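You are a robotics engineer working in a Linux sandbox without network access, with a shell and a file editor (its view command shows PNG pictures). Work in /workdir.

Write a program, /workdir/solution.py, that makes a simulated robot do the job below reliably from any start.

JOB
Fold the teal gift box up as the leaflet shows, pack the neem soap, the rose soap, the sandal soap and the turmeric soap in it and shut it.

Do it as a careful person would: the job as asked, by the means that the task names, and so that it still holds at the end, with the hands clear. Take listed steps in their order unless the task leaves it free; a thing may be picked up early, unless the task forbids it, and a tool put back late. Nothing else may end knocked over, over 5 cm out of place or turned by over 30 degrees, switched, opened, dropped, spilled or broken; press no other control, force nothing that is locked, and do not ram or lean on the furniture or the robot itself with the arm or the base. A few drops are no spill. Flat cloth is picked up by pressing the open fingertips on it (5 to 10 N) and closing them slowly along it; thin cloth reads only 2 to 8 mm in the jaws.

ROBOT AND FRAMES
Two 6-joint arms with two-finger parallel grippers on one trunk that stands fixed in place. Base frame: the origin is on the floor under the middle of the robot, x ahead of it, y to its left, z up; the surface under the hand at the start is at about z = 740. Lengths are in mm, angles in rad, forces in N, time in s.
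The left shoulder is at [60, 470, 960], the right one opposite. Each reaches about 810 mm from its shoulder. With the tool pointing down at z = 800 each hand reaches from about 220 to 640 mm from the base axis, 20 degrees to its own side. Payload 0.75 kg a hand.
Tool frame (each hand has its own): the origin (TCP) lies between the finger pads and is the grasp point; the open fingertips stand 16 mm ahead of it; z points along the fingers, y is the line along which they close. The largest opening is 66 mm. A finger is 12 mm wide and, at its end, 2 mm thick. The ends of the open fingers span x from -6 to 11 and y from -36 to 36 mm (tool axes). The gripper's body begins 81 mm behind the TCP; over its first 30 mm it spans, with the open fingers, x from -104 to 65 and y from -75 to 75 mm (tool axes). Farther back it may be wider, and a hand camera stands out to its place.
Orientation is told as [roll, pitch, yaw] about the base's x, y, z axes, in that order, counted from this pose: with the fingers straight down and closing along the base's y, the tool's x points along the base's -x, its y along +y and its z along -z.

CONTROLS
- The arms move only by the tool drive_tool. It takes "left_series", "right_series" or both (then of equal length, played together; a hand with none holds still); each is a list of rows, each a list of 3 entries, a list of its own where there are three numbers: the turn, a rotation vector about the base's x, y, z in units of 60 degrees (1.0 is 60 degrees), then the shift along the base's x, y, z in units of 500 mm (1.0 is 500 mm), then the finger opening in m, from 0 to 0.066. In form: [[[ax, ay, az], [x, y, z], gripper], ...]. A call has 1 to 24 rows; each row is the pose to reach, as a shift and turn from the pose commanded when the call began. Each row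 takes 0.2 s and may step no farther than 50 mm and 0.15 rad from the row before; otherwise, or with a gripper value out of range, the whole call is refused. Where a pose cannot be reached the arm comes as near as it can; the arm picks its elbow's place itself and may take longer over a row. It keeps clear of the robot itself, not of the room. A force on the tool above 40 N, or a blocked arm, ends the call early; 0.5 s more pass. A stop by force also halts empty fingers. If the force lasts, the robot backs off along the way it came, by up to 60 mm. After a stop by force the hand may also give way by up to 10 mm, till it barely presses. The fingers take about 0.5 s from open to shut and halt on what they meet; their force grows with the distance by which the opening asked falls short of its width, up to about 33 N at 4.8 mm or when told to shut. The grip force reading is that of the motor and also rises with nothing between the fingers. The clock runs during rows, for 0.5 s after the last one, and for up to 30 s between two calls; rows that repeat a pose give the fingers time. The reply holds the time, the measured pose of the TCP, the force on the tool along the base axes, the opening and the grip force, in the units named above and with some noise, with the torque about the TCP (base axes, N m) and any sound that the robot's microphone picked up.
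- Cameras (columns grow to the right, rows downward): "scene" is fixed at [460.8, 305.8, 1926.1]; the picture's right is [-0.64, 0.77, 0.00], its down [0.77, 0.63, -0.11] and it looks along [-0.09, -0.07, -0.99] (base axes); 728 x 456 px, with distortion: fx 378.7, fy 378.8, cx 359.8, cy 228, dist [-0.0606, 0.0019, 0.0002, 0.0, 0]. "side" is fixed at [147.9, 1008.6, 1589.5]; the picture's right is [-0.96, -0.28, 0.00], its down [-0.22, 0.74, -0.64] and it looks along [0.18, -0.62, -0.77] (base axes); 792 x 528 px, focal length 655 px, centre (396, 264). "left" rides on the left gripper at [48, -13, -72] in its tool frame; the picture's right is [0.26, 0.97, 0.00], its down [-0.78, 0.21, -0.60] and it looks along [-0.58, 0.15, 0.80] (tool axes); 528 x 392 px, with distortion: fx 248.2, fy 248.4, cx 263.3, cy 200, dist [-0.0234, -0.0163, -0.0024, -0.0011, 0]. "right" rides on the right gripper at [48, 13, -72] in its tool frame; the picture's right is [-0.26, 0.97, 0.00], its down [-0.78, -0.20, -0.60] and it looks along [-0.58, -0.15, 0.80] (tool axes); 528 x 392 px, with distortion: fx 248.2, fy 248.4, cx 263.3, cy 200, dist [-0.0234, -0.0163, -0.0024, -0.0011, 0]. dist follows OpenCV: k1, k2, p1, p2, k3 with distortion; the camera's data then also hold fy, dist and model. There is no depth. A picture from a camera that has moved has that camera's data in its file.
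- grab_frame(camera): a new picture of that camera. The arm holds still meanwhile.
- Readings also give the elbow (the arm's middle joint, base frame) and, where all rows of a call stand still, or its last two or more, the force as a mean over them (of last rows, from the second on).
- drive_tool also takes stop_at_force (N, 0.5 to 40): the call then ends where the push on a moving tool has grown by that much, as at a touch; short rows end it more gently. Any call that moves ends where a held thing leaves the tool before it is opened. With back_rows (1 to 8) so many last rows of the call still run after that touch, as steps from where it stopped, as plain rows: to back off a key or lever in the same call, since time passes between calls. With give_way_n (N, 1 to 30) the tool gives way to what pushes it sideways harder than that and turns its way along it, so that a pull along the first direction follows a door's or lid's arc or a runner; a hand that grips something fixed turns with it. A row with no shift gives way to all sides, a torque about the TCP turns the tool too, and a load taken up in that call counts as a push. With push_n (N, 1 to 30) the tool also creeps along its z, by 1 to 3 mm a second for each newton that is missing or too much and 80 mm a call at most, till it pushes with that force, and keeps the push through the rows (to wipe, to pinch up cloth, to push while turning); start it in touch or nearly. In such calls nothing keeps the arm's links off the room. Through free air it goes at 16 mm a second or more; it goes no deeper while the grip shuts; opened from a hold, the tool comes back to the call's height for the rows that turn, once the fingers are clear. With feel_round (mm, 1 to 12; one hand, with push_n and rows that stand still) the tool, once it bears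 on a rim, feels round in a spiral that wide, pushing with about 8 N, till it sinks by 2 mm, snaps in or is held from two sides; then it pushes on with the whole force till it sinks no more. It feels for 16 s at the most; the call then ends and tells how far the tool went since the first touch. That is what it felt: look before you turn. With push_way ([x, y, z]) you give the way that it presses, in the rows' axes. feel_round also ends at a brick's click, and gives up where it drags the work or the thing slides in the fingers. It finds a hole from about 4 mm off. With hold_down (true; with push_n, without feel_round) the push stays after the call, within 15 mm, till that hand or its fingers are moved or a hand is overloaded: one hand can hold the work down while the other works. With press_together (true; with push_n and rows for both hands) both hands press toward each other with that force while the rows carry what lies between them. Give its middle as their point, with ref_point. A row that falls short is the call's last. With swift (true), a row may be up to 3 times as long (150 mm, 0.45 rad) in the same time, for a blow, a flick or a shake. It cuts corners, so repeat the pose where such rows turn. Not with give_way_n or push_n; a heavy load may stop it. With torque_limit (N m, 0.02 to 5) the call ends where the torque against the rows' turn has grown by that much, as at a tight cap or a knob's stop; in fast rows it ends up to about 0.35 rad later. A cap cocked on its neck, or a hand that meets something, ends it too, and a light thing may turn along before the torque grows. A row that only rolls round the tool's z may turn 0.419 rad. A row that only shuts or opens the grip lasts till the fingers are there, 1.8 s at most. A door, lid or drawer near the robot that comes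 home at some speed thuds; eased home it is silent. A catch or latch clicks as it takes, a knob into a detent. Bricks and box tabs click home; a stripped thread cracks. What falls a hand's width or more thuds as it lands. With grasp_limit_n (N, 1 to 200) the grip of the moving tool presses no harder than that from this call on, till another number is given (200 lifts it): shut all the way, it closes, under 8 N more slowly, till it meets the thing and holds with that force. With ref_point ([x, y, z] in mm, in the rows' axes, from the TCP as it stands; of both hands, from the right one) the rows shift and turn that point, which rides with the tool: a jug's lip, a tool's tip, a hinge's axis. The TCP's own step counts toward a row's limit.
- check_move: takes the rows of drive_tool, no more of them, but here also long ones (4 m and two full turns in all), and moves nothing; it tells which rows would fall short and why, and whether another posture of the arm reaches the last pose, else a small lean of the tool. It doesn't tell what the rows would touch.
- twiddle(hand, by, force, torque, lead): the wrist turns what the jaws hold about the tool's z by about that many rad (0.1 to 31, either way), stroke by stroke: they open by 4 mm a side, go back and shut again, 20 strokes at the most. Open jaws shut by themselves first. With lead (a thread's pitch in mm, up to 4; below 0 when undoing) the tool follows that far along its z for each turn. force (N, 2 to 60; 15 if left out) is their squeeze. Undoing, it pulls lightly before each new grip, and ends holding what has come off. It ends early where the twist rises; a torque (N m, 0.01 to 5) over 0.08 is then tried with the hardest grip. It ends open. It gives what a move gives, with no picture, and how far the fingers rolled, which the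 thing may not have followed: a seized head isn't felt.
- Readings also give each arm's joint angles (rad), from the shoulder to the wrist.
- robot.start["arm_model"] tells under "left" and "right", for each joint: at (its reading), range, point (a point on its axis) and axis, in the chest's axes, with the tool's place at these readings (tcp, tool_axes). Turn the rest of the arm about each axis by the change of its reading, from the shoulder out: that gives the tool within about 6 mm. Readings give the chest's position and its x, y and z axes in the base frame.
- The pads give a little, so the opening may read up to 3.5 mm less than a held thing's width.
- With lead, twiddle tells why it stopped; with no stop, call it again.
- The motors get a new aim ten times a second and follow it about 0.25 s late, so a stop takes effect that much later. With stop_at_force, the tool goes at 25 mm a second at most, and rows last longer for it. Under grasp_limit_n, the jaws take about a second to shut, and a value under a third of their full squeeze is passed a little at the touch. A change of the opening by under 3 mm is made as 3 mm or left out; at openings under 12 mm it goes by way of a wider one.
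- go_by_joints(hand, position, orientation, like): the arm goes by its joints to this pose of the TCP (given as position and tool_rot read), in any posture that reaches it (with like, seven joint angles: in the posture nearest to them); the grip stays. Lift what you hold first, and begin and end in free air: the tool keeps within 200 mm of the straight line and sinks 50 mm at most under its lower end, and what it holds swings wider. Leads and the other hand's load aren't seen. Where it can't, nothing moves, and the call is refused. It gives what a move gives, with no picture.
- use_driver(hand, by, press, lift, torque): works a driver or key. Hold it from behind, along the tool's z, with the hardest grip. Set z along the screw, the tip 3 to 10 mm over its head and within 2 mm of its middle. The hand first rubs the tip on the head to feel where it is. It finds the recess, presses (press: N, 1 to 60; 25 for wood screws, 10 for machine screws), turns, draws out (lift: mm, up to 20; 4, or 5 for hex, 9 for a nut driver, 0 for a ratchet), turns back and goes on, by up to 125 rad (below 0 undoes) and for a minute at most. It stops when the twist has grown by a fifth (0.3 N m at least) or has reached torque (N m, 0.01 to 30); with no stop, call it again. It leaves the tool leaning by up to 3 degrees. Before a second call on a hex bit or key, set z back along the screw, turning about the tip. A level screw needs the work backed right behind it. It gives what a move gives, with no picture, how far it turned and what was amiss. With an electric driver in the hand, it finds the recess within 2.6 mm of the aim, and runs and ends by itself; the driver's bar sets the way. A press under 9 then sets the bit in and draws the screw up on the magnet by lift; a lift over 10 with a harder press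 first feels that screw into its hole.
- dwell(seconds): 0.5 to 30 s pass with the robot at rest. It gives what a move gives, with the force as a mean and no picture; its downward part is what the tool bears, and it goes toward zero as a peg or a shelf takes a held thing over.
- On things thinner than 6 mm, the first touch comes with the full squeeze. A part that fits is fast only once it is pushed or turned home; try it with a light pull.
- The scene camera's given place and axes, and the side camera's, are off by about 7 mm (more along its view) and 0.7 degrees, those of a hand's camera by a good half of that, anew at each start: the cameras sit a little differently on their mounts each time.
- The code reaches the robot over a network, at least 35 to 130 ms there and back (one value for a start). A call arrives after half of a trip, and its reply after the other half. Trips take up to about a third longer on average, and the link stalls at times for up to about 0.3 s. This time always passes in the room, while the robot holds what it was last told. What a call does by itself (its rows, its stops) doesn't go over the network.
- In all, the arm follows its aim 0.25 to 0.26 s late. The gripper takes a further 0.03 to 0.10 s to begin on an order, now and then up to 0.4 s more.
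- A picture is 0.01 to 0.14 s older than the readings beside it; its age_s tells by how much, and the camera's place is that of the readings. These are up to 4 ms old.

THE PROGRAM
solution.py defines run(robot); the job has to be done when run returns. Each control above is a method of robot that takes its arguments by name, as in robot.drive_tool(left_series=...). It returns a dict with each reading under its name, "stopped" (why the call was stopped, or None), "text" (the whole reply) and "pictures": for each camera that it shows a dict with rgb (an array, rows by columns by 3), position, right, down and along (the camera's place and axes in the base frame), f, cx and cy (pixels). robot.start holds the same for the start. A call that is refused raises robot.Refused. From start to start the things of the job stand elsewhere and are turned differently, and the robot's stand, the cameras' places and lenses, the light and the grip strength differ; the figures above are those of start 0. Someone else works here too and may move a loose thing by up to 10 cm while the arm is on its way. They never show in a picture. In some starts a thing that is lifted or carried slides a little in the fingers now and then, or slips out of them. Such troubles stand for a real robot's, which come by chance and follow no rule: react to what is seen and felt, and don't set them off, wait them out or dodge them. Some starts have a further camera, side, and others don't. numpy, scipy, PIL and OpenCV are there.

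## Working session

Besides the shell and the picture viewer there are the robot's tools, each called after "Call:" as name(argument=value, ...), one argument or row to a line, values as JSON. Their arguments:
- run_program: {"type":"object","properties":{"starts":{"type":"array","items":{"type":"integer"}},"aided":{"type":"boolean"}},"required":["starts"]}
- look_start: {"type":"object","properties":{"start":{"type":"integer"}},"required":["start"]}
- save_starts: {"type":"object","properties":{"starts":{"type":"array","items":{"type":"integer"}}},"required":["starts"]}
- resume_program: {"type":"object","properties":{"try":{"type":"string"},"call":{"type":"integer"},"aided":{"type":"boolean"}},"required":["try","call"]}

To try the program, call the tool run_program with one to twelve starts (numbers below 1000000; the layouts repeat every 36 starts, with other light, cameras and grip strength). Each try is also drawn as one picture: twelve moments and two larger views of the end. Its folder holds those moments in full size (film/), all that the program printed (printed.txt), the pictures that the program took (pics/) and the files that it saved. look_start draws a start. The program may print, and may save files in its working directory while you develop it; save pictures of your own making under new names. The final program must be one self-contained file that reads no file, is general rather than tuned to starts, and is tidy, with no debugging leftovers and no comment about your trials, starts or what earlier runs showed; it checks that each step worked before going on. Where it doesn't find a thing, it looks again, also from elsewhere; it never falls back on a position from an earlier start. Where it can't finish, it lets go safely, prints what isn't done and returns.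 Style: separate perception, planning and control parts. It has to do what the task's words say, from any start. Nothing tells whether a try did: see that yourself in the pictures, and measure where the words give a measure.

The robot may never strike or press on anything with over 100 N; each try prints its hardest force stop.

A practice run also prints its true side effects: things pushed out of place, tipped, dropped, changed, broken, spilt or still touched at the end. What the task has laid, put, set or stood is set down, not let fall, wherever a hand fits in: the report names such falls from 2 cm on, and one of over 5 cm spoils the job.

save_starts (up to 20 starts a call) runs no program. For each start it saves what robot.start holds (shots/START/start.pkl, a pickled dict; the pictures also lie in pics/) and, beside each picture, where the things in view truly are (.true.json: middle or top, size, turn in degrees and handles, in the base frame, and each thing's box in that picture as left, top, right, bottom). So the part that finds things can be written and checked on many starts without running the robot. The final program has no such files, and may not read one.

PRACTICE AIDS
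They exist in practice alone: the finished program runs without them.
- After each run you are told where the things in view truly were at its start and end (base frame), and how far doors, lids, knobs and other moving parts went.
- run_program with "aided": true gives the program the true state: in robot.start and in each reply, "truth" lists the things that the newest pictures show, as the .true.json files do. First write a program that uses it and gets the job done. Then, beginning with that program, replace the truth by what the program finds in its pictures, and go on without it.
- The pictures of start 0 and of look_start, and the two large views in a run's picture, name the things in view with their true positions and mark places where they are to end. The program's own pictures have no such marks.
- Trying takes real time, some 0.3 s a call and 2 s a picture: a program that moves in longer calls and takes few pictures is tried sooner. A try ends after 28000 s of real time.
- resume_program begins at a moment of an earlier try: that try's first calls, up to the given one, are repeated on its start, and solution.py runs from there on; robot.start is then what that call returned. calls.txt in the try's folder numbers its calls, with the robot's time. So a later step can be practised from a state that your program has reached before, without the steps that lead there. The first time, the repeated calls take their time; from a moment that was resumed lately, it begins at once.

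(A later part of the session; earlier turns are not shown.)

```bash
cd /workdir/src; cat a_geometry.py b_box.py
```

```text
"""Fold the teal gift box as the leaflet shows, pack the four soaps in it and shut it.

Parts: geometry, the model of the box, perception, planning, arm control, and the job itself.
Lengths are in mm, forces in N, joint angles in rad, all other angles in degrees.
"""
from collections import namedtuple

import cv2
import numpy as np
from scipy.ndimage import map_coordinates
from scipy.optimize import least_squares
from scipy.spatial.transform import Rotation


class Unfinished(Exception):
    """A step cannot be done."""


# ======================================================================================
# Geometry
# ======================================================================================

X, Y, UP = np.eye(3)
TABLE = 740.0


def vec(*values):
    return np.array(values, float)


def sin(degrees):
    return np.sin(np.radians(degrees))


def cos(degrees):
    return np.cos(np.radians(degrees))


def unit(v):
    return np.asarray(v, float) / np.linalg.norm(v)


def turn(axis, degrees):
    """Rotation matrix (or matrices) about a unit axis."""
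    x, y, z = axis
    cross = np.array([[0, -z, y], [z, 0, -x], [-y, x, 0]])
    angle = np.asarray(degrees, float)[..., None, None]
    return np.eye(3) + sin(angle) * cross + (1 - cos(angle)) * (cross @ cross)


def turn_between(a, b):
    """Rotation vector that takes the axes a to the axes b."""
    return Rotation.from_matrix(b @ a.T).as_rotvec()


def axes(z, y):
    """Tool axes with the fingers along z, closing as nearly along y as they can."""
    z = unit(z)
    y = unit(y - z * (y @ z))
    return np.array([np.cross(y, z), y, z]).T


def place(pose, points):
    """Points of a thing that lies at pose (x, y, yaw; or many such), in the base frame."""
    pose = np.asarray(pose, float)
    origin = np.concatenate([pose[..., :2], np.full(pose.shape[:-1] + (1,), TABLE)], -1)
    if np.ndim(points) == 2:
        origin = origin[..., None, :]
    return origin + np.asarray(points, float) @ np.swapaxes(turn(UP, pose[..., 2]), -1, -2)


def rectangle(length, width, z=0.0):
    return np.array([[-1, -1, 0], [1, -1, 0], [1, 1, 0], [-1, 1, 0]]) * vec(length, width, 0) / 2 + UP * z


def along_outline(corners, step):
    """Points round a polygon, at most step apart."""
    return np.concatenate([np.linspace(a, b, int(np.linalg.norm(b - a) / step) + 1, endpoint=False)
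                           for a, b in zip(corners, np.roll(corners, -1, 0))])


class Way(namedtuple('Way', 'p R gap push', defaults=[np.zeros(3)])):
    """A pose of a hand, its opening, and the force that its fingertips are to exert."""

    def shifted(self, by):
        return Way(self.p + by, self.R, self.gap)

    def backed(self, distance):
        return self.shifted(-self.R[:, 2] * distance)

    def opened(self, gap):
        return self._replace(gap=gap)

    def placed(self, pose):
        R = turn(UP, pose[2])
        return Way(place(pose, self.p), R @ self.R, self.gap, R @ self.push)


TIP = vec(4.5, 0, 16)   # middle of the fingertips' ends in the tool frame
TIP_WIDTH, TIP_THICKNESS, WIDEST = 11.0, 2.5, 66.0


def tips_at(point, R, gap, across=0.0, push=(0, 0, 0), lowest=False):
    """The way with the fingertips' end (so far across the jaws; or its lowest corner) at a point."""
    corner = -TIP_WIDTH / 2 * np.clip(R[2, 0] / 0.05, -1, 1) if lowest else 0.0
    return Way(point - R @ (TIP + vec(corner, across, 0)), R, gap, vec(*push))


# ---- Kinematics of the arms

SHOULDER = {'left': vec(60, 470, 960), 'right': vec(60, -470, 960)}
JOINT_SIGNS = {'left': vec(-1, 1, 1, -1, 1, -1), 'right': np.ones(6)}
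JOINT_LOW = vec(-3.054, -1.815, 0.035, -3.054, -1.833, -3.054)
JOINT_HIGH = vec(3.054, 1.222, 3.107, 3.054, 2.199, 3.054)
UPPER_ARM, UPPER_ARM_BEND, FOREARM, HAND = 305.85, 0.1963, 300.0, 199.7
FINGERS_DOWN = np.diag([-1.0, 1, -1])
FLANGE = np.array([[0, 0, 1.0], [0, 1, 0], [-1, 0, 0]])
PLATFORM_FRONT, PLATFORM_UNDERSIDE, PLATFORM_TOP = 183.0, 785.0, 830.0


def joint(axis, angle):
    return turn(axis, np.degrees(angle))


def chain(side, q):
    """TCP, tool axes, and a point and the direction of each joint's axis."""
    shoulder, waist = SHOULDER[side], joint(UP, q[0])
    elbow = shoulder + waist @ joint(Y, q[1] + UPPER_ARM_BEND) @ UP * UPPER_ARM
    forearm = waist @ joint(Y, q[1] + q[2] - np.pi / 2)
    wrist = elbow + forearm[:, 0] * FOREARM
    rolled = forearm @ joint(X, q[3])
    R = rolled @ joint(Y, q[4]) @ joint(X, q[5]) @ FLANGE
    points = np.array([shoulder, shoulder, elbow, wrist, wrist, wrist])
    directions = np.array([UP, waist[:, 1], waist[:, 1], forearm[:, 0], rolled[:, 1], R[:, 2]])
    return wrist + R[:, 2] * HAND, R, points, directions


def forward(side, q):
    return chain(side, q)[:2]


def inverse(side, p, R):
    """Joint angles for one pose or many; nan where the arm is too short."""
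    wrist = p - R[..., 2] * HAND - SHOULDER[side]
    out, distance = np.hypot(wrist[..., 0], wrist[..., 1]), np.linalg.norm(wrist, axis=-1)
    with np.errstate(invalid='ignore'):
        at_shoulder = np.arccos((UPPER_ARM ** 2 + distance ** 2 - FOREARM ** 2) / (2 * UPPER_ARM * distance))
        at_elbow = np.arccos((UPPER_ARM ** 2 + FOREARM ** 2 - distance ** 2) / (2 * UPPER_ARM * FOREARM))
    q0 = np.arctan2(wrist[..., 1], wrist[..., 0])
    q1 = np.arctan2(out, wrist[..., 2]) - at_shoulder - UPPER_ARM_BEND
    q2 = np.pi - at_elbow + UPPER_ARM_BEND
    M = np.swapaxes(joint(UP, q0) @ joint(Y, q1 + q2 - np.pi / 2), -1, -2) @ R @ FLANGE.T
    return np.stack([q0, q1, q2, np.arctan2(M[..., 1, 0], -M[..., 2, 0]), np.arccos(np.clip(M[..., 0, 0], -1, 1)),
                     np.arctan2(M[..., 0, 1], M[..., 0, 2])], -1)


def joint_margin(q):
    return np.nan_to_num(np.minimum(q - JOINT_LOW, JOINT_HIGH - q).min(-1), nan=-1.0)


def block(xs, ys, zs):
    return np.array([[x, y, z] for x in xs for y in ys for z in zs], float)


# Rail, two cameras and wrist of a gripper, in its tool frame.
HAND_BLOCKS = [block((-37, 25), (-75, 75), (-103, -72)), block((25, 62), (-28, 28), (-93, -73)),
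               block((-114, -37), (-22, 22), (-145, -96)), block((-35, 35), (-40, 40), (-230, -103))]


def hand_points(gap):
    fingers = [block((-half, half), (-gap / 2 - thick, gap / 2 + thick), [z])
               for z, half, thick in ((10, 15, 17), (-20, 17, 21), (-50, 27, 26))]
    return np.concatenate(HAND_BLOCKS + fingers)


# ======================================================================================
# The box: u (x) points from the base to the lid, v (y) to the left, z up from the table
# ======================================================================================

CARD = 2.8
Panel = namedtuple('Panel', 'parent hinge outward outline')   # as it lies in the flat blank


def cut_blank():
    def flat(points):
        return np.array([[u, v, CARD / 2] for u, v in points])

    def both_halves(points):
        return flat(points + [(u, -v) for u, v in reversed(points)])

    def across(parent, u, half):
        return Panel(parent, vec(u, 0, CARD / 2), X * np.sign(u), both_halves(half))

    panels = {
        'base': Panel(None, None, None, both_halves([(-66.5, 101.5), (66.4, 101.5)])),
        'front wall': across('base', -66.5, [(-66.5, 101.5), (-115.2, 101.5)]),
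        'wall top': across('front wall', -115.2, [(-115.2, 99.3), (-121.7, 99.3)]),
        'inner wall': across('wall top', -121.7, [(-121.7, 99.3), (-167, 96.5), (-167, 73), (-170.2, 71),
                                                  (-170.2, 41), (-167, 39)]),
        'back wall': across('base', 66.4, [(66.4, 101.5), (114.4, 101.5)]),
        'lid': across('back wall', 114.4, [(114.4, 97.2), (237.5, 97.2)]),
        'flap': across('lid', 237.5, [(237.5, 92), (276.5, 81)]),
    }
    for name, s in (('left', 1), ('right', -1)):
        def beside(parent, hinge, outward, points):
            return Panel(parent, vec(hinge[0], s * hinge[1], CARD / 2), outward, flat([(u, s * v) for u, v in points]))

        panels[name + ' side'] = beside('base', (0, 101.5), s * Y,
                                        [(-63.5, 101.5), (-63.5, 149.7), (63, 149.7), (63, 101.5)])
        panels[name + ' front ear'] = beside(name + ' side', (-63.5, 126), -X,
                                             [(-63.5, 104.5), (-122, 104.5), (-122, 138), (-104, 148), (-63.5, 148)])
        panels[name + ' back ear'] = beside(name + ' side', (63, 126), X,
                                            [(63, 104.5), (118, 104.5), (118, 138), (100, 148), (63, 148)])
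        panels[name + ' wing'] = beside('lid', (188, 97.2), s * Y, [(120.5, 97.2), (125, 112.5), (140, 126),
                                                                    (163, 137.5), (214, 137.5), (229.5, 97.2)])
    return panels


PANELS = cut_blank()
CREASES = [name for name in PANELS if name != 'base']
SOAP = vec(70, 40, 21)
TRAY, TRAY_FLOOR = vec(190, 220, 14), 4.0


def panel_frames(angles):
    """For each panel, (R, t) that take its points from the flat blank to their folded place."""
    frames = {'base': (np.eye(3), np.zeros(3))}
    for name in CREASES:
        panel = PANELS[name]
        R, t = frames[panel.parent]
        fold = turn(np.cross(panel.outward, UP), angles[name])
        frames[name] = R @ fold, t + R @ (panel.hinge - fold @ panel.hinge)
    return frames


def footprint(angles):
    """Points along the edges of all panels."""
    return np.concatenate([along_outline(PANELS[name].outline, 40) @ R.T + t
                           for name, (R, t) in panel_frames(angles).items()])


def depth(name):
    """How far a panel reaches from its crease."""
    panel = PANELS[name]
    return 45.3 if name == 'inner wall' else ((panel.outline - panel.hinge) @ panel.outward).max()
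```

```bash
cd /workdir/src; cat c_sight.py
```

```text
# ======================================================================================
# Perception: the model of the box is fitted to the outline of the teal in pictures
# ======================================================================================

class Picture:
    """A picture sorted by colour, its lens, and the place that is given for its camera."""

    def __init__(self, camera, data, mount=None):
        self.camera, self.mount = camera, mount
        self.p = vec(*data['position'])
        self.R = Rotation.from_matrix(np.array([data['right'], data['down'], data['along']]).T).as_matrix()
        self.focal, self.middle = vec(data['f'], data.get('fy', data['f'])), vec(data['cx'], data['cy'])
        self.distortion = data.get('dist', np.zeros(5))
        if mount:
            tool = self.R @ mount[1].T
            self.joints = inverse(camera, self.p - tool @ mount[0], tool)
        self.rgb = data['rgb'].astype(np.float32)
        self.teal = self.rgb @ np.float32([-1, 0.5, 0.5])
        self.light, smooth = self.rgb.mean(2), cv2.GaussianBlur(self.rgb, (0, 0), 0.6)
        self.is_teal = self.teal / (3 * self.light + 30) > 0.09
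        self.yellow = smooth @ np.float32([0.7, 0.3, -1])
        warmth = self.yellow / (smooth.sum(2) + 30)
        beige = (self.light > 100) & (warmth > 0.03)
        warmth, light = warmth - np.median(np.r_[warmth[beige], 0.08]), self.light / np.median(np.r_[self.light[beige], 160])
        self.is_table = ((warmth > -0.034) & (light > 0.62)) | ((warmth > -0.012) & (light > 0.42))


class View:
    """A picture with its camera where it truly is. The errors are those of the camera's place
    (mm and mrad along its axes) and, for a hand's camera, of the six joint readings (mrad)."""

    def __init__(self, picture, errors):
        self.picture, p, R = picture, picture.p, picture.R
        if picture.mount:
            tcp, tool = forward(picture.camera, picture.joints + errors[6:] / 1000)
            p, R = tcp + tool @ picture.mount[0], tool @ picture.mount[1]
        self.p, self.R = p + R @ errors[:3], R @ cv2.Rodrigues(errors[3:6] / 1000)[0]

    def pixels(self, points):
        local = (points - self.p) @ self.R
        x, y = np.moveaxis(local[..., :2] / np.maximum(local[..., 2:], 5), -1, 0)
        k1, k2, p1, p2, k3 = self.picture.distortion
        r2 = np.minimum(x * x + y * y, 2.6)   # beyond the picture's corners the lens model is void
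        gain, xy = 1 + r2 * (k1 + r2 * (k2 + r2 * k3)), np.clip(x * y, -1.3, 1.3)
        bent = np.stack([x * gain + 2 * p1 * xy + p2 * (r2 + 2 * np.minimum(x * x, r2)),
                         y * gain + 2 * p2 * xy + p1 * (r2 + 2 * np.minimum(y * y, r2))], -1)
        return np.clip(bent * self.picture.focal + self.picture.middle, -3000, 3000)

    def read(self, layer, pixels):
        """A layer of the picture at a grid of pixels; zero outside."""
        return cv2.remap(layer.astype(np.float32), pixels.astype(np.float32), None, cv2.INTER_LINEAR)

    def sum_over(self, layer, polygons):
        """The sum of a layer over what convex polygons (or the hulls of solids) cover."""
        mask = np.zeros(layer.shape, np.uint8)
        ends = np.cumsum([len(polygon) for polygon in polygons])[:-1]
        for corners in np.split(np.int32(self.pixels(np.concatenate(polygons)) * 8), ends):
            cv2.fillConvexPoly(mask, cv2.convexHull(corners), 1, shift=3)
        return cv2.mean(layer, mask)[0] * cv2.countNonZero(mask)


def climb(score, start, steps, halvings):
    """Goes uphill along the given steps, which are halved where none of them gains."""
    best, here = score(start), start
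    for scale in 0.5 ** np.arange(halvings + 1):
        for _ in range(12):
            before = best
            for step in np.r_[steps, -steps] * scale:
                value = score(here + step)
                if value > best:
                    best, here = value, here + step
            if best == before:
                break
    return here, best


# All unknowns stand in one vector: the pose of the box, its angles, and the errors of the cameras.
POSE, ANGLES = slice(0, 3), slice(3, 17)
ERRORS = {'scene': slice(17, 23), 'left': slice(23, 35), 'right': slice(35, 47)}
UNKNOWNS = np.eye(47)
ANGLE = {name: 3 + i for i, name in enumerate(CREASES)}


def blank_map():
    """Which panel lies at each millimetre of the flat blank (-1: none), counted from (-200, -200)."""
    labels = np.full((500, 400), -1, np.int32)
    for i, panel in enumerate(PANELS.values()):
        cv2.fillPoly(labels, [np.int32(np.round(panel.outline[:, 1::-1] + 200))], i)
    return labels


def panel_at(points):
    cells = np.clip(np.nan_to_num(points[..., :2]) + 200.5, 0, np.array(BLANK_MAP.shape) - 1).astype(int)
    return BLANK_MAP[cells[..., 0], cells[..., 1]]


def rim_points():
    """Points along the edges of all panels: their panel, place and outward direction in the flat blank."""
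    rows = []
    for i, panel in enumerate(PANELS.values()):
        for a, b in zip(panel.outline, np.roll(panel.outline, -1, 0)):
            count, outward = int((np.linalg.norm(b - a) - 4) / 5), np.cross(unit(b - a), UP)
            outward *= -1 if panel_at((a + b) / 2 + 2 * outward) == i else 1
            rows += [(i, a + (b - a) * (k + 1) / (count + 1), outward) for k in range(count)]
    return [np.array(column) for column in zip(*rows)]


BLANK_MAP = blank_map()
RIM_PANEL, RIM_POINT, RIM_OUTWARD = rim_points()
RIM_IS_CUT = panel_at(RIM_POINT + 1.6 * RIM_OUTWARD) < 0
Match = namedtuple('Match', 'rim face target normal contradicted')


class Shape:
    """The panels of the box in the base frame."""

    def __init__(self, x):
        frames, yaw = panel_frames(dict(zip(CREASES, x[ANGLES]))).values(), turn(UP, x[2])
        self.R = yaw @ np.array([R for R, _ in frames])
        self.t = place(x[POSE], np.array([t for _, t in frames]))

    def polygons(self):
        return [panel.outline @ R.T + t for panel, R, t in zip(PANELS.values(), self.R, self.t)]

    def rim(self, which, face):
        """Rim points on the upper (1) or lower (-1) face of the card."""
        panels = RIM_PANEL[which]
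        return np.einsum('nij,nj->ni', self.R[panels], RIM_POINT[which] + np.outer(face * CARD / 2, UP)) + self.t[panels]

    def first_hit(self, eye, points):
        """At what share of the way from the eye to each point the line of sight meets a panel."""
        origin, rays = np.einsum('pji,pj->pi', self.R, eye - self.t)[:, None], (points - eye) @ self.R
        share = (CARD / 2 - origin[..., 2]) / np.where(np.abs(rays[..., 2]) < 1e-6, 1e-6, rays[..., 2])
        hit = panel_at(origin + share[..., None] * rays) == np.arange(len(PANELS))[:, None]
        return np.where(hit & (share > 0), share, np.inf).min(0)

    def match(self, view, reach):
        """Finds, within so many pixels of the rim points in sight, where the teal ends."""
        R, picture, every = self.R[RIM_PANEL], view.picture, np.arange(len(RIM_PANEL))
        outward, up = np.einsum('nij,nj->ni', R, RIM_OUTWARD), R[:, :, 2]
        face = np.sign(((view.p - self.t[RIM_PANEL]) * up).sum(1) - CARD / 2)
        points = self.rim(every, face)
        rays = points - view.p
        distance = np.linalg.norm(rays, axis=1)
        aside = np.cross(rays, np.cross(up, outward))
        aside *= (np.sign((aside * outward).sum(1)) / (np.linalg.norm(aside, axis=1) + 1e-9))[:, None]
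        grain = distance / picture.focal[0]   # mm to a pixel
        bare = np.isinf(self.first_hit(view.p, points + aside * 3 * grain[:, None]))
        cut_shows = RIM_IS_CUT & (-(aside * up).sum(1) * face * CARD > 0.9 * grain)
        rim = np.flatnonzero((bare | cut_shows) & (self.first_hit(view.p, points) > 1 - 2 / distance)
                             & ((aside * outward).sum(1) * 30 > 3 * grain) & (rays @ view.R[:, 2] > 30))
        if not len(rim):
            return Match(rim, face[rim], np.zeros((0, 2)), np.zeros((0, 2)), 0)
        pixels = view.pixels(points[rim])
        tangent = view.pixels(points[rim] + np.cross(up, outward)[rim]) - pixels
        normal = tangent[:, ::-1] * (1, -1) / (np.linalg.norm(tangent, axis=1, keepdims=True) + 1e-9)
        normal *= np.sign((normal * (view.pixels(points[rim] + aside[rim]) - pixels)).sum(1, keepdims=True))
        steps = np.arange(-reach - 3, reach + 3.1, 0.5)
        across = pixels[:, None] + steps[:, None] * normal[:, None]
        teal, is_teal, is_table = (view.read(layer, across) for layer in (picture.teal, picture.is_teal, picture.is_table))
        drop = teal[:, 4:-8] - teal[:, 8:-4]
        valid = (is_teal[:, 2:-10] > 0.9) & np.where(bare[rim, None], is_table[:, 12:] > 0.9,
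                                                     (drop > 0.4 * teal[:, 2:-10]) & (is_teal[:, 12:] > 0.9))
        best = np.argmax(drop * valid * (1 - 0.3 * np.abs(steps[6:-6]) / reach), 1).clip(1, drop.shape[1] - 2)
        rows = np.arange(len(rim))
        before, peak, after = (drop[rows, best + k] for k in (-1, 0, 1))
        found = valid[rows, best] & (peak >= np.maximum(before, after)) & (peak > 6)
        offset = steps[6 + best] + 0.25 * (after - before) / np.maximum(2 * peak - before - after, 1e-3)
        middle = len(steps) // 2
        contradicted = (is_table[:, middle - 6] > 0.9) | (is_teal[:, middle + 6] > 0.9)
        return Match(rim[found], face[rim][found], (pixels + offset[:, None] * normal)[found], normal[found],
                     int((contradicted & bare[rim]).sum()))


def views_of(pictures, x):
    return [View(picture, x[ERRORS[picture.camera]]) for picture in pictures]


def overlap(pictures):
    """A score for unknowns: the teal that the model covers, less the table that it covers."""
    evidence = [picture.is_teal.astype(np.int8) - picture.is_table for picture in pictures]

    def score(x):
        polygons = Shape(x).polygons()
        return sum(view.sum_over(layer, polygons) for view, layer in zip(views_of(pictures, x), evidence))
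    return score


Fit = namedtuple('Fit', 'x doubt agreeing contradicted')


def fit_edges(pictures, x, expected, spread, reaches):
    """Moves the unknowns, each within its spread of what is expected, till the model lies on the edges."""
    free = np.flatnonzero(spread)

    def misses(x):
        shape = Shape(x)
        return np.concatenate([((view.pixels(shape.rim(m.rim, m.face)) - m.target) * m.normal).sum(1)
                               for view, m in zip(views_of(pictures, x), matches)])

    for reach in reaches:
        shape = Shape(x)
        matches = [shape.match(view, reach) for view in views_of(pictures, x)]
        miss = misses(x)
        slopes = np.array([misses(x + 0.05 * UNKNOWNS[i]) - miss for i in free]).T / 0.05
        step = np.zeros(len(free))
        for scale in (reach, reach / 2, reach / 4, reach / 4):
            weighted = slopes.T / (1 + ((miss + slopes @ step) / scale) ** 2) ** 2
            information = weighted @ slopes + np.diag(spread[free] ** -2.0)
            step = np.linalg.solve(information, (expected - x)[free] / spread[free] ** 2 - weighted @ miss)
        x = x + step @ UNKNOWNS[free]
    doubt = np.sqrt(np.diag(np.linalg.inv(information))) @ UNKNOWNS[free]
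    return Fit(x, doubt, int((np.abs(misses(x)) < 1).sum()), sum(m.contradicted for m in matches))


# A grid over the table, for maps of it.
CELL = 4.0
GRID = np.stack(np.meshgrid(np.arange(100, 860, CELL), np.arange(-620, 620, CELL), [TABLE], indexing='ij'), -1)[:, :, 0]


def from_above(view, layer, height=0.0):
    """A layer of the picture, laid over the grid."""
    points = GRID + UP * height
    return view.read(layer, view.pixels(points)) * ((points - view.p) @ view.R[:, 2] > 30)


def patches(mask, least_area):
    """The grid points of each patch of a map, the largest first."""
    _, labels, stats, _ = cv2.connectedComponentsWithStats(np.uint8(mask))
    areas = stats[1:, cv2.CC_STAT_AREA] * CELL ** 2
    return [GRID[labels == i + 1] for i in np.argsort(-areas) if areas[i] >= least_area]


POSE_STEPS = UNKNOWNS[POSE] * vec(24, 24, 6)[:, None]


def search_table(pictures, x):
    """The unknowns with the box wherever on the table it fits best."""
    score, middle, tries = overlap(pictures), footprint(dict(zip(CREASES, x[ANGLES]))).mean(0), [x]
    for view in views_of(pictures, x):
        for patch in patches(from_above(view, view.picture.is_teal) > 0.5, 4000)[:2]:
            tries += [np.r_[(patch.mean(0) - turn(UP, yaw) @ middle)[:2], yaw, x[3:]] for yaw in range(-130, 220, 15)]
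    return max((climb(score, start, POSE_STEPS, 3) for start in sorted(tries, key=score)[-5:]), key=lambda r: r[1])[0]
```

```bash
cd /workdir/src; cat d_plan.py
```

```text
# ======================================================================================
# Planning: the hands' ways in the frame of the box, and where box and tray should lie
# ======================================================================================

class Lever:
    """Folds a panel that lies on the table with one hand: one finger (the heel) presses the card
    behind the crease, and the hand tips over it while the other (the toe) pushes the panel."""
    PRESS, TILT = 17.0, 45.0

    def __init__(self, name, along, flip):
        panel = PANELS[name]
        self.outward, self.flip = panel.outward, flip
        self.axis = np.cross(panel.outward, UP)
        setback = 6.5 if name == 'inner wall' else 0.0   # it bends at the far side of the wall's top
        self.hinge = panel.hinge * (1, 1, 0) + self.axis * along - panel.outward * setback
        self.depth = depth(name) + setback
        self.close = 9.0 if setback else 12.0

    def way(self, behind, tilt, gap, height=None):
        """The heel so far behind the crease: pressing, or at a height over the card."""
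        R = turn(self.axis, tilt) @ axes(-UP, self.flip * self.outward)
        heel = self.hinge - self.outward * (behind + TIP_THICKNESS) + UP * (CARD + (-0.5 if height is None else height))
        return tips_at(heel, R, gap, -self.flip * (gap / 2 + TIP_THICKNESS), -UP * self.PRESS * (height is None))

    def keys(self):
        return [self.way(self.close, tilt, gap) for tilt, gap in ((0, WIDEST), (25, 60), (47, 50))] + [self.way(38, self.TILT, 10)]

    def gap(self, behind, tilt, angle):
        """The opening at which the toe has the panel at an angle."""
        e, ahead = behind + TIP_THICKNESS, angle - tilt
        on_edge = (e * cos(tilt) + self.depth * cos(ahead) + CARD / 2 * sin(ahead) - TIP_THICKNESS
                   - 0.098 * (self.depth * sin(ahead) - e * sin(tilt)))
        if ahead <= 70:
            return on_edge
        return max(on_edge, (e * sin(angle) + CARD / 2 * (1 - cos(angle))) / sin(ahead) - TIP_THICKNESS)

    def carried_to(self, behind, tilt, start, share=1.0):
        """The panel's angle where its edge stays on one spot of the toe."""
        height = self.depth * sin(start) + share * (behind + TIP_THICKNESS) * sin(tilt)
        return tilt + np.degrees(np.arcsin(min(height / self.depth, sin(75))))

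    def prising(self, behind, first_tilt, width):
        """Lifts the edge of a flat panel, which is squeezed between the fingers at this width."""
        actual = width - self.depth + 1
        return [self.way(behind, tilt, width + self.gap(actual, tilt, self.carried_to(actual, tilt, 0))
                         - self.gap(actual, 0, 0)).opened(20)
                for tilt in np.r_[first_tilt + vec(0.7, 1.7, 3), np.linspace(5, 47, 15)]]

    def bending(self, behind, start, goal):
        """Takes a panel whose edge is off the table as far towards the goal as one stroke can."""
        goal = min(goal, 88 + self.TILT + np.degrees(np.arcsin(behind * cos(self.TILT) / self.depth)))
        stroke = [(tilt, min(self.carried_to(behind, tilt, start - 2, 0.85), goal))
                  for tilt in np.linspace(0, self.TILT, 10)]
        if stroke[-1][1] - self.TILT > 40:
            stroke += [(self.TILT, angle) for angle in np.linspace(stroke[-1][1], goal, 6)[1:]]
        return [self.way(behind, tilt, self.gap(behind, tilt, angle)) for tilt, angle in stroke]


def grip_on(name, angles, u, v, approach, flip, gap=0.0):
    """The way that pinches a panel at (u, v), the fingers pointing along approach, as in the flat blank."""
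    R, t = panel_frames(angles)[name]
    return tips_at(R @ vec(u, v, CARD / 2) + t, R @ axes(approach, flip * UP), gap)


APPROACH = 40.0


def with_approach(ways):
    return [ways[0].backed(APPROACH), *ways]


def sign(name):
    return 1 if name.startswith('left') else -1


def ear_ways(name, angles, flip, stops):
    s, panel = sign(name), PANELS[name]
    u = panel.hinge[0] + panel.outward[0] * 37
    return [grip_on(name, {**angles, name: stop}, u, s * 126, -s * Y, flip) for stop in stops]


def holding_way(u, v, lean, flip):
    """Shut fingers press the card down, the hand leaning so far towards the lid."""
    return tips_at(vec(u, v, CARD - 0.5), axes(vec(-sin(lean), 0, -cos(lean)), flip * X), 0, push=-16 * UP, lowest=True)


def wall_raising_ways(angles, flip):
    """Lifts the front wall by the inner wall, which stands on it, and eases it half way back."""
    start, top = angles['front wall'], 52.0

    def way(wall, hand):
        bent = {**angles, 'front wall': wall, 'inner wall': angles['inner wall'] + hand - (wall - start)}
        return grip_on('inner wall', bent, -144.7, 0, X, flip)

    hand = min(0.6 * (top - start), 115 - start - angles['wall top'] - angles['inner wall'])
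    return ([way(start + (top - start) * t, hand * t) for t in np.linspace(0, 1, 9)],
            [way(wall, hand) for wall in np.linspace(top, 0.45 * top, 5)[1:]])


class Roller:
    """Open jaws astride the front wall: the outer finger stands it up, the inner one tucks the inner wall in."""
    TILT = 38.0

    def __init__(self, flip):
        self.flip = flip

    def way(self, inward, height, tilt, gap):
        """The outer fingertip so far inward of the front wall's crease, and so high."""
        R = axes(vec(sin(tilt), 0, -cos(tilt)), -self.flip * X)
        return tips_at(PANELS['front wall'].hinge + vec(inward, 0, height), R, gap, self.flip * gap / 2)

    def behind_wall(self, wall):
        return self.way(-56 * cos(wall) - 10, max(4, 40 * sin(wall) - 10), 12, WIDEST)

    def standing(self, wall):
        arc = [self.way(-40 * cos(a) - 1.4, 40 * sin(a) - 1.4 * cos(a), 25, WIDEST) for a in np.linspace(wall + 8, 90, 8)]
        return ([self.behind_wall(wall).shifted(X * 16)] + arc
                + [self.way(1, 40, 25, WIDEST), self.way(1, 40, self.TILT, WIDEST)])

    def astride(self, inward, height, tilt):
        """The inner fingertip at a place, and the outer finger on the upright front wall."""
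        gap = (inward + 1) / cos(tilt) if tilt > 0 else (inward + 1) * cos(tilt) - (48.7 - height) * sin(tilt)
        return self.way(inward - gap * cos(tilt), height - gap * sin(tilt), tilt, gap)

    def tucking(self):
        """The inner fingertip goes round the inner wall's crease."""
        ways = []
        for angle in (-35, -15, 0, 15, 30, 45, 58, 68):
            inward, height = 7.5 + 39 * cos(angle), 48.5 - 39 * sin(angle)
            ways.append(self.astride(inward, height, max(-10, np.degrees(np.arctan2(height - 40, inward)))))
        return ways

    def keys(self):
        return [self.behind_wall(18), self.way(1, 40, self.TILT, WIDEST), self.way(1, 14, 0, 8)]


# Where the soaps go (u, v), and how far off their middle they are held so that the fingers miss the ears.
SOAP_PLACES = [(-16, 41, 0), (-16, -41, 0), (34, 41, -15), (34, -41, 15)]
SOAP_GRIP_DEPTH = 12.0


def soap_way(point, yaw, flip, gap):
    """Fingers down across a soap whose underside's middle is at the point, its length along yaw."""
    return tips_at(point + UP * (SOAP[2] - SOAP_GRIP_DEPTH), axes(-UP, flip * turn(UP, yaw) @ Y), gap)


def lid_raising_ways(angles, flip):
    """Lifts lid and back wall by the flap, and eases them back."""
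    flap = angles['flap']
    start, top, rest = vec(angles['back wall'], angles['lid'], flap), vec(68, 6, flap - 16), vec(36, 1, flap - 4)
    ways = [grip_on('flap', {**angles, 'back wall': wall, 'lid': lid, 'flap': flap}, 254, 0, -X, flip)
            for wall, lid, flap in np.r_[np.linspace(start, top, 11), np.linspace(top, rest, 5)[1:]]]
    return ways[:11], ways[11:]


def front_holding_way():
    """Shut fingers press on top of the front wall, leaning away from the lid."""
    return tips_at(vec(-63, 0, 51), axes(unit(X - UP), -Y), 0, push=-10 * UP, lowest=True)


def outer_face(name, wall, lid, angle, u, v):
    """A point on the outside of the lid, a wing or the flap, and the normal there."""
    R, t = panel_frames({**dict.fromkeys(CREASES, 0.0), name: angle, 'back wall': wall, 'lid': lid})[name]
    return R @ vec(u, v, 0) + t, -R[:, 2]


def corner_lead(R, normal):
    """How far a fingertip's corner stands out towards a face, in the normal's direction."""
    return normal * TIP_WIDTH / 2 * abs(R[:, 0] @ normal)


def lid_pushing_way(wall, lid, wing=0.0, inward=40.0):
    """One finger pushes the lid (its side on the edge, later its tip on the face), the other tucks the left wing in."""
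    inner, normal = outer_face('lid', wall, lid, 0, 196, 60)
    outer, wing_normal = outer_face('left wing', wall, lid, wing, 196, 125)
    across, back = unit(outer - inner), vec(-sin(15), 0, -cos(15))
    R = axes(back - across * (back @ across), -across)
    inner, outer = inner + corner_lead(R, normal), outer + corner_lead(R, wing_normal)
    under_edge = X * 41.5 * sin(max(0, 96 - wall - lid))
    return tips_at((inner + outer) / 2 + under_edge - Y * inward, R, (outer - inner) @ across)


FLAP_PUSH = -60.0   # where along the flap it is pushed


def flap_pushing_way(lid, flap):
    """The jaws astride the flap's crease: one finger on the lid, the other on the flap."""
    on_lid = outer_face('lid', 90, lid, 0, 215, FLAP_PUSH)[0]
    on_flap = outer_face('flap', 90, lid, flap, 260, FLAP_PUSH)[0]
    across = unit(on_lid - on_flap)
    return tips_at((on_lid + on_flap) / 2, axes(np.cross(Y, across), across), np.linalg.norm(on_lid - on_flap))


def lid_lowering_ways(wall, lid):
    """Stands the back wall up, pushes the left wing in, and takes the wings down between the sides."""
    keys = [(wall, lid, 0, 55), (90, 24, 0, 0), (90, 24, 96, 0), (90, 61, 96, 0), (90, 61, 0, 0)]
    stops = [keys[0]] + [stop for a, b in zip(keys, keys[1:]) for stop in np.linspace(a, b, 8)[1:]]
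    ways = [lid_pushing_way(*stop) for stop in stops]
    return [ways[0].shifted(X * 38)] + ways


def backing_way():
    """Open fingers behind the back wall keep it upright, and the box from sliding."""
    R = axes(vec(-sin(48), 0, -cos(48)), -Y)
    return tips_at(PANELS['back wall'].hinge + vec(CARD / 2, FLAP_PUSH, 35) + corner_lead(R, X), R, 50)


def flap_tucking_ways():
    """Bends the flap in, takes it down behind the inner wall, leaves it there and presses the lid home."""
    keys = [(63, 50), (63, 110), (79, 108), (80, 40), (92, 10)]
    return [flap_pushing_way(*keys[0])] + [flap_pushing_way(*stop) for a, b in zip(keys, keys[1:])
                                           for stop in np.linspace(a, b, 6)[1:]]


Option = namedtuple('Option', 'side ways choice farthest', defaults=[900.0])   # one manner of doing a step


def outside(points, pose, size):
    """How far points lie outside a rectangle at a pose (or at many, one to each row of points)."""
    pose = np.asarray(pose, float)
    local = (points - place(pose, np.zeros((1, 3)))) @ turn(UP, pose[..., 2])
    return (np.abs(local[..., :2]) - size[:2] / 2).max(-1)


class Planner:
    """Judges steps by the joint travel and the room that they leave to spare, and finds places for them."""
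    AMPLE = 0.18

    def __init__(self, room):
        self.room = room

    def off_stand(self, points):
        return np.maximum(self.room.stand[0] - points[..., 0], self.room.stand[1] - points[..., 1])

    def on_table(self, points):
        return np.minimum(points[..., 0] - self.room.near, points[..., 1] - self.room.right)

    def comfort(self, option, poses):
        poses = np.atleast_2d(poses)
        worst, roll = np.full(len(poses), 1.0), None
        for way in option.ways:
            p, R = place(poses, way.p), turn(UP, poses[:, 2]) @ way.R
            q = inverse(option.side, p, R)
            hand = p[:, None] + hand_points(max(way.gap, 30)) @ np.swapaxes(R, 1, 2)
            off_platform = np.maximum(hand[..., 0] - PLATFORM_FRONT, hand[..., 2] - PLATFORM_TOP)
            spare = [np.minimum(off_platform, self.off_stand(hand)).min(1) + 3,
                     option.farthest - np.linalg.norm((p - SHOULDER[option.side])[:, :2], axis=1)]
            if way.push.any():
                spare.append(self.on_table(p) - way.gap / 2)
            worst = np.minimum.reduce([worst, joint_margin(q), np.nan_to_num(q[:, 4] - 0.22), np.min(spare, 0) / 120])
            if roll is not None:   # the wrist cannot pass the end of its roll
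                worst[np.abs(q[:, 5] - roll) > np.pi] = -1
            roll = q[:, 5]
        return worst

    def choose(self, options, pose, enough):
        """The easiest of the options with the box where it is, or None."""
        ease = [self.comfort(option, pose)[0] for option in options]
        return options[int(np.argmax(ease))] if max(ease) >= enough else None

    def clearance(self, poses, angles, trays):
        """Of the box at these poses, from trays, leaflet, the robot's platform and the table's edges."""
        poses, edges = np.atleast_2d(poses), footprint(angles)
        points = place(poses, edges)
        high = points[:, edges[:, 2] > PLATFORM_UNDERSIDE - TABLE - 8, 0]
        spare = [self.off_stand(points).min(1) - 10, self.on_table(poses) - 50,
                 high.min(1, initial=999) - PLATFORM_FRONT]
        return np.min(spare + [outside(points, tray, TRAY).min(1) for tray in trays], 0)

    def box_place(self, steps, angles, trays, usual, turnable=True):
        """A pose near the usual one at which each step has an easy option, and nothing is in the way."""
        yaws = usual[2] + (np.arange(-40, 41, 5) if turnable else np.zeros(1))
        poses = block(np.arange(270, 461, 10), np.arange(-110, 331, 10), yaws)
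        clear = self.clearance(poses, angles, trays)
        keep = clear >= min(12, clear.max())
        poses, clear = poses[keep], clear[keep]
        ease = np.min([np.max([self.comfort(option, poses) for option in options], 0) for options in steps], 0)
        away = np.linalg.norm((poses - usual) * (1, 1, 3), axis=1)
        return poses[np.argmax(1500 * np.minimum(ease, self.AMPLE) + 3 * np.minimum(clear, 25) - away)]

    def carrying(self, box, goal, trays):
        """A grip on a standing wall, and the poses through which it takes the box towards the goal."""
        angles, grips = box.angles, []
        for flip in (1, -1):
            for wall in ('left side', 'right side'):
                if angles[wall] > 55:
                    grips += [grip_on(wall, angles, u, sign(wall) * 127.5, -sign(wall) * Y, flip) for u in (-32, 0, 32)]
        t = np.linspace(0, 1, 13)
        early, late = np.minimum(2 * t, 1), np.maximum(2 * t - 1, 0)
        paths = [box.pose + (goal - box.pose) * np.c_[shift, shift, spin]
                 for shift, spin in ((t, t), (early, t), (t, late), (t, early), (late, t))]
        path = max(paths, key=lambda poses: min(8, self.clearance(poses[1:], angles, trays).min()))
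        options = [Option(side, [grip, grip.backed(APPROACH)], None) for side in SHOULDER for grip in grips]
        ease = np.array([np.minimum.accumulate(self.comfort(option, path)) for option in options])
        for option, row in zip(options, ease):   # the wrist cannot pass the end of its roll on the way
            ways = [option.ways[0].placed(pose) for pose in path]
            roll = inverse(option.side, np.array([w.p for w in ways]), np.array([w.R for w in ways]))[:, 5]
            row[1:][np.cumsum(np.abs(np.diff(roll)) > 2) > 0] = -1
        count = int((ease.max(0) >= 0.05).sum())
        if count < 2:
            raise Unfinished('no hand can move the box')
        return options[int(np.argmax(ease[:, count - 1]))], path[:count]

    def tray_places(self, tray, boxes):
        """Places to which the right hand can slide the tray, and their clearance from boxes (pose, angles)."""
        poses = block(np.arange(310, 721, 10), np.arange(-480, 0, 10), [tray[2]])
        poses = poses[(self.on_table(poses) >= 70) & (np.linalg.norm(poses[:, :2] - SHOULDER['right'][:2], axis=1) < 690)]
        points = np.concatenate([place(pose, footprint(angles)) for pose, angles in boxes])
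        return poses, outside(points, poses, TRAY).min(1)


def tray_way(pose, yaw_of_hand):
    """Shut fingers press on the middle of the tray, leaning outwards as far as the reach demands."""
    outward = (vec(*pose[:2], 0) - SHOULDER['right']) * (1, 1, 0)
    lean = np.interp(np.linalg.norm(outward), (540, 690), (0, 36))
    R = axes(unit(outward) * sin(lean) - UP * cos(lean), turn(UP, yaw_of_hand) @ Y)
    return tips_at(vec(*pose[:2], TABLE + TRAY_FLOOR - 0.5), R, 0, push=-8 * UP, lowest=True)
```

```bash
cd /workdir/src; cat e_control.py
```

```text
# ======================================================================================
# Arm control
# ======================================================================================

class Blocked(Exception):
    """A hand has met something hard, or cannot go where it is sent."""


class Link:
    """The robot, its arms and its latest readings."""

    def __init__(self, robot):
        self.robot, self.readings = robot, robot.start
        self.arms = {side: Arm(self, side) for side in SHOULDER}

    def wait(self, seconds):
        self.readings = self.robot.dwell(seconds=seconds)

    def play(self, plans, **options):
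        """Send each arm its steps of (joints, opening, push), at once; go on where only a grip has lost touch."""
        while all(plans.values()):
            calls = {arm: arm.rows(steps[:24 if len(plans) == 1 else 12]) for arm, steps in plans.items()}
            length = max(len(rows) for rows, _ in calls.values())
            self.readings = self.robot.drive_tool(**options, **{
                arm.side + '_series': rows + rows[-1:] * (length - len(rows)) for arm, (rows, _) in calls.items()})
            why = self.readings['stopped'] or ('out of reach' if 'out of reach' in self.readings['text'] else None)
            if why:
                self.recover(plans)
                if 'left the tool' not in why:
                    raise Blocked(why)
                arm = next(iter(plans))
                done = int(np.argmin([np.abs(q - arm.state.q).sum() for q, _, _ in plans[arm][:len(calls[arm][1])]]))
            else:
                for arm, (_, states) in calls.items():
                    arm.commanded, arm.state = states[-1]
                    done = len(states)
            plans = {arm: steps[done:] for arm, steps in plans.items()}

    def recover(self, moved):
        """A stop ends the commands of both arms, so a hand that was holding the box down presses anew."""
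        for arm in self.arms.values():
            push = arm.state.push
            if arm in moved:
                arm.state = arm.state._replace(gap=min(WIDEST, arm.width()))
            if arm in moved or self.readings['stopped']:
                arm.relax()
                if arm not in moved and push.any():
                    arm.follow([arm.aim()._replace(push=push)])

    def together(self, left_ways, right_ways):
        self.play({arm: [(arm.solve(way), way.gap, way.push) for way in ways]
                   for arm, ways in ((self.arms['left'], left_ways), (self.arms['right'], right_ways))})


class Arm:
    """One arm, commanded in true coordinates, ahead of its joints' play, sag and give."""
    PLAY = vec(3, 16, 8, 2, 4.5, 3.5) / 1000        # rad
    SAG = vec(0, 3.2, 1.1, 8, 3, 0) / 1000          # rad per N m of its own weight
    STIFFNESS = vec(105, 245, 280, 30, 80, 12)      # N m per rad
    State = namedtuple('State', 'q heading gap push')

    def __init__(self, link, side):
        self.link, self.side = link, side
        self.offsets, self.shift = np.zeros(6), np.zeros(3)   # true less read: joints, and place
        self.state = self.State(self.joints(), np.zeros(6), min(WIDEST, self.width()), np.zeros(3))
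        self.relax()

    def width(self):
        return self.link.readings[self.side + '_width']

    def grip_force(self):
        return self.link.readings[self.side + '_grip_force']

    def joints(self):
        """Joint readings, worked back from the tool's pose, which is told more finely."""
        readings = self.link.readings
        R = Rotation.from_euler('xyz', readings[self.side + '_tool_rot']).as_matrix() @ FINGERS_DOWN
        fine = inverse(self.side, vec(*readings[self.side + '_position']), R)
        coarse = np.delete(readings[self.side + '_joint angles'], 2) * JOINT_SIGNS[self.side]
        return fine if np.abs(fine - coarse).max() < 0.05 else coarse

    def pose_at(self, q):
        p, R = forward(self.side, q + self.offsets)
        return p + self.shift, R

    def measured(self):
        return Way(*self.pose_at(self.joints()), self.width())

    def aim(self):
        return Way(*self.pose_at(self.state.q), self.state.gap, self.state.push)

    def solve(self, way):
        q = inverse(self.side, way.p - self.shift, way.R) - self.offsets
        if joint_margin(q) < 0.01:
            raise Blocked('out of reach')
        return q

    def command(self, state):
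        p, R, points, directions = chain(self.side, state.q)
        masses = ((0.8, points[1:3].mean(0), 2), (0.75, points[2:4].mean(0), 3), (1.0, points[3] + R[:, 2] * 85, 6))

        def torques(force, at):
            return (directions * np.cross((at - points) / 1000, force)).sum(1)

        weight = sum(torques(-9.81 * mass * UP, at) * (np.arange(6) < borne_by) for mass, at, borne_by in masses)
        return (state.q - self.SAG * weight + self.PLAY * state.heading
                + torques(state.push, p + R @ TIP) / self.STIFFNESS)

    def relax(self):
        """Take the present pose for the one that was aimed at."""
        self.state = self.state._replace(q=self.joints(), push=np.zeros(3))
        self.commanded = self.command(self.state)

    def rows(self, steps):
        """The rows of one call, and the command and the state after each step that they take."""
        origin, start = forward(self.side, self.commanded)
        rows, states, state, last = [], [], self.state, self.commanded
        for q, gap, push in steps:
            state = self.State(q, np.clip(state.heading + (q - state.q) / 0.0015, -1, 1), gap, push)
            command = self.command(state)
            (p0, R0), (p1, R1) = forward(self.side, last), forward(self.side, command)
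            parts = int(max(np.linalg.norm(p1 - p0) / 46, np.linalg.norm(turn_between(R0, R1)) / 0.14)) + 1
            if rows and len(rows) + parts > 24:
                break
            for part in np.linspace(last, command, parts + 1)[1:]:
                p, R = forward(self.side, part)
                rows.append([(turn_between(start, R) / (np.pi / 3)).tolist(), ((p - origin) / 500).tolist(),
                             float(np.clip(gap, 0, WIDEST)) / 1000])
            last = command
            states.append((command, state))
        return rows, states

    def follow(self, ways, step=30.0, spin=0.11, jaw=100.0, **options):
        """Go straight from way to way, by at most so many mm, rad and mm of opening a row."""
        steps, a = [], self.aim()
        for b in ways:
            rotation = turn_between(a.R, b.R)
            count = int(max(np.linalg.norm(b.p - a.p) / step, np.linalg.norm(rotation) / spin,
                            abs(b.gap - a.gap) / jaw, np.linalg.norm(b.push - a.push) / 8)) + 1
            for t in np.linspace(0, 1, count + 1)[1:]:
                way = Way(a.p + (b.p - a.p) * t, Rotation.from_rotvec(rotation * t).as_matrix() @ a.R, 0)
                steps.append((self.solve(way), a.gap + (b.gap - a.gap) * t, a.push + (b.push - a.push) * t))
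            a = b
        self.link.play({self: steps}, **options)

    def reach(self, way, tolerance=0.7, tries=2):
        """Go to a way through free air, and mend what is left of the error."""
        for _ in range(tries):
            self.relax()
            self.follow([way])
            if np.linalg.norm(self.measured().p - way.p) < tolerance:
                break

    def travel(self, way, height):
        """Rise, and swing by the joints to above a way, with the fingertips so high over the table."""
        def above(w):
            """Joints on the way up from w, drawing in where the arm is too short."""
            top = max(w.p[2], TABLE + height + TIP[2])
            inward = unit((SHOULDER[self.side] - w.p) * (1, 1, 0))
            for z in np.linspace(w.p[2], top, int((top - w.p[2]) / 35) + 2)[1:]:
                spots = vec(*w.p[:2], z) - self.shift + np.arange(0, 200, 5)[:, None] * inward
                joints = inverse(self.side, spots, w.R) - self.offsets
                if joint_margin(joints).max() > 0.02:
                    yield joints[np.argmax(joint_margin(joints) > 0.02)]

        self.relax()
        rise, fall = [self.state.q, *above(self.aim())], [self.solve(way), *above(way)]
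        count = int((np.abs(fall[-1] - rise[-1]) / vec(0.08, 0.08, 0.08, 0.13, 0.13, 0.13)).max()) + 1
        self.link.play({self: [(q, self.state.gap, np.zeros(3)) for q in rise[1:]]
                        + [(q, way.gap, np.zeros(3)) for q in np.linspace(rise[-1], fall[-1], count + 1)[1:]]})

    def pinch(self, force):
        self.follow([self.aim().opened(0)] * 3, jaw=8, grasp_limit_n=force)

    def let_go(self, gap=26.0, distance=APPROACH):
        way = self.aim().shifted(0).opened(gap)
        self.follow([way, way, way.backed(distance)], jaw=12)

    def press(self, way, height):
        """Come down on the way's point and bear on it with its push."""
        self.travel(way.shifted(0), height)
        self.reach(way.shifted(UP * 4.5))
        self.follow([way.shifted(UP * 0.5), way], step=3)

    def lift(self, by=70.0):
        way = self.aim()
        self.follow([way.shifted(UP * 3), way.shifted(UP * by)])

    def park(self):
        s = 1 if self.side == 'left' else -1
        self.travel(Way(vec(250, s * 480, 1010), FINGERS_DOWN, self.state.gap), 200)
```

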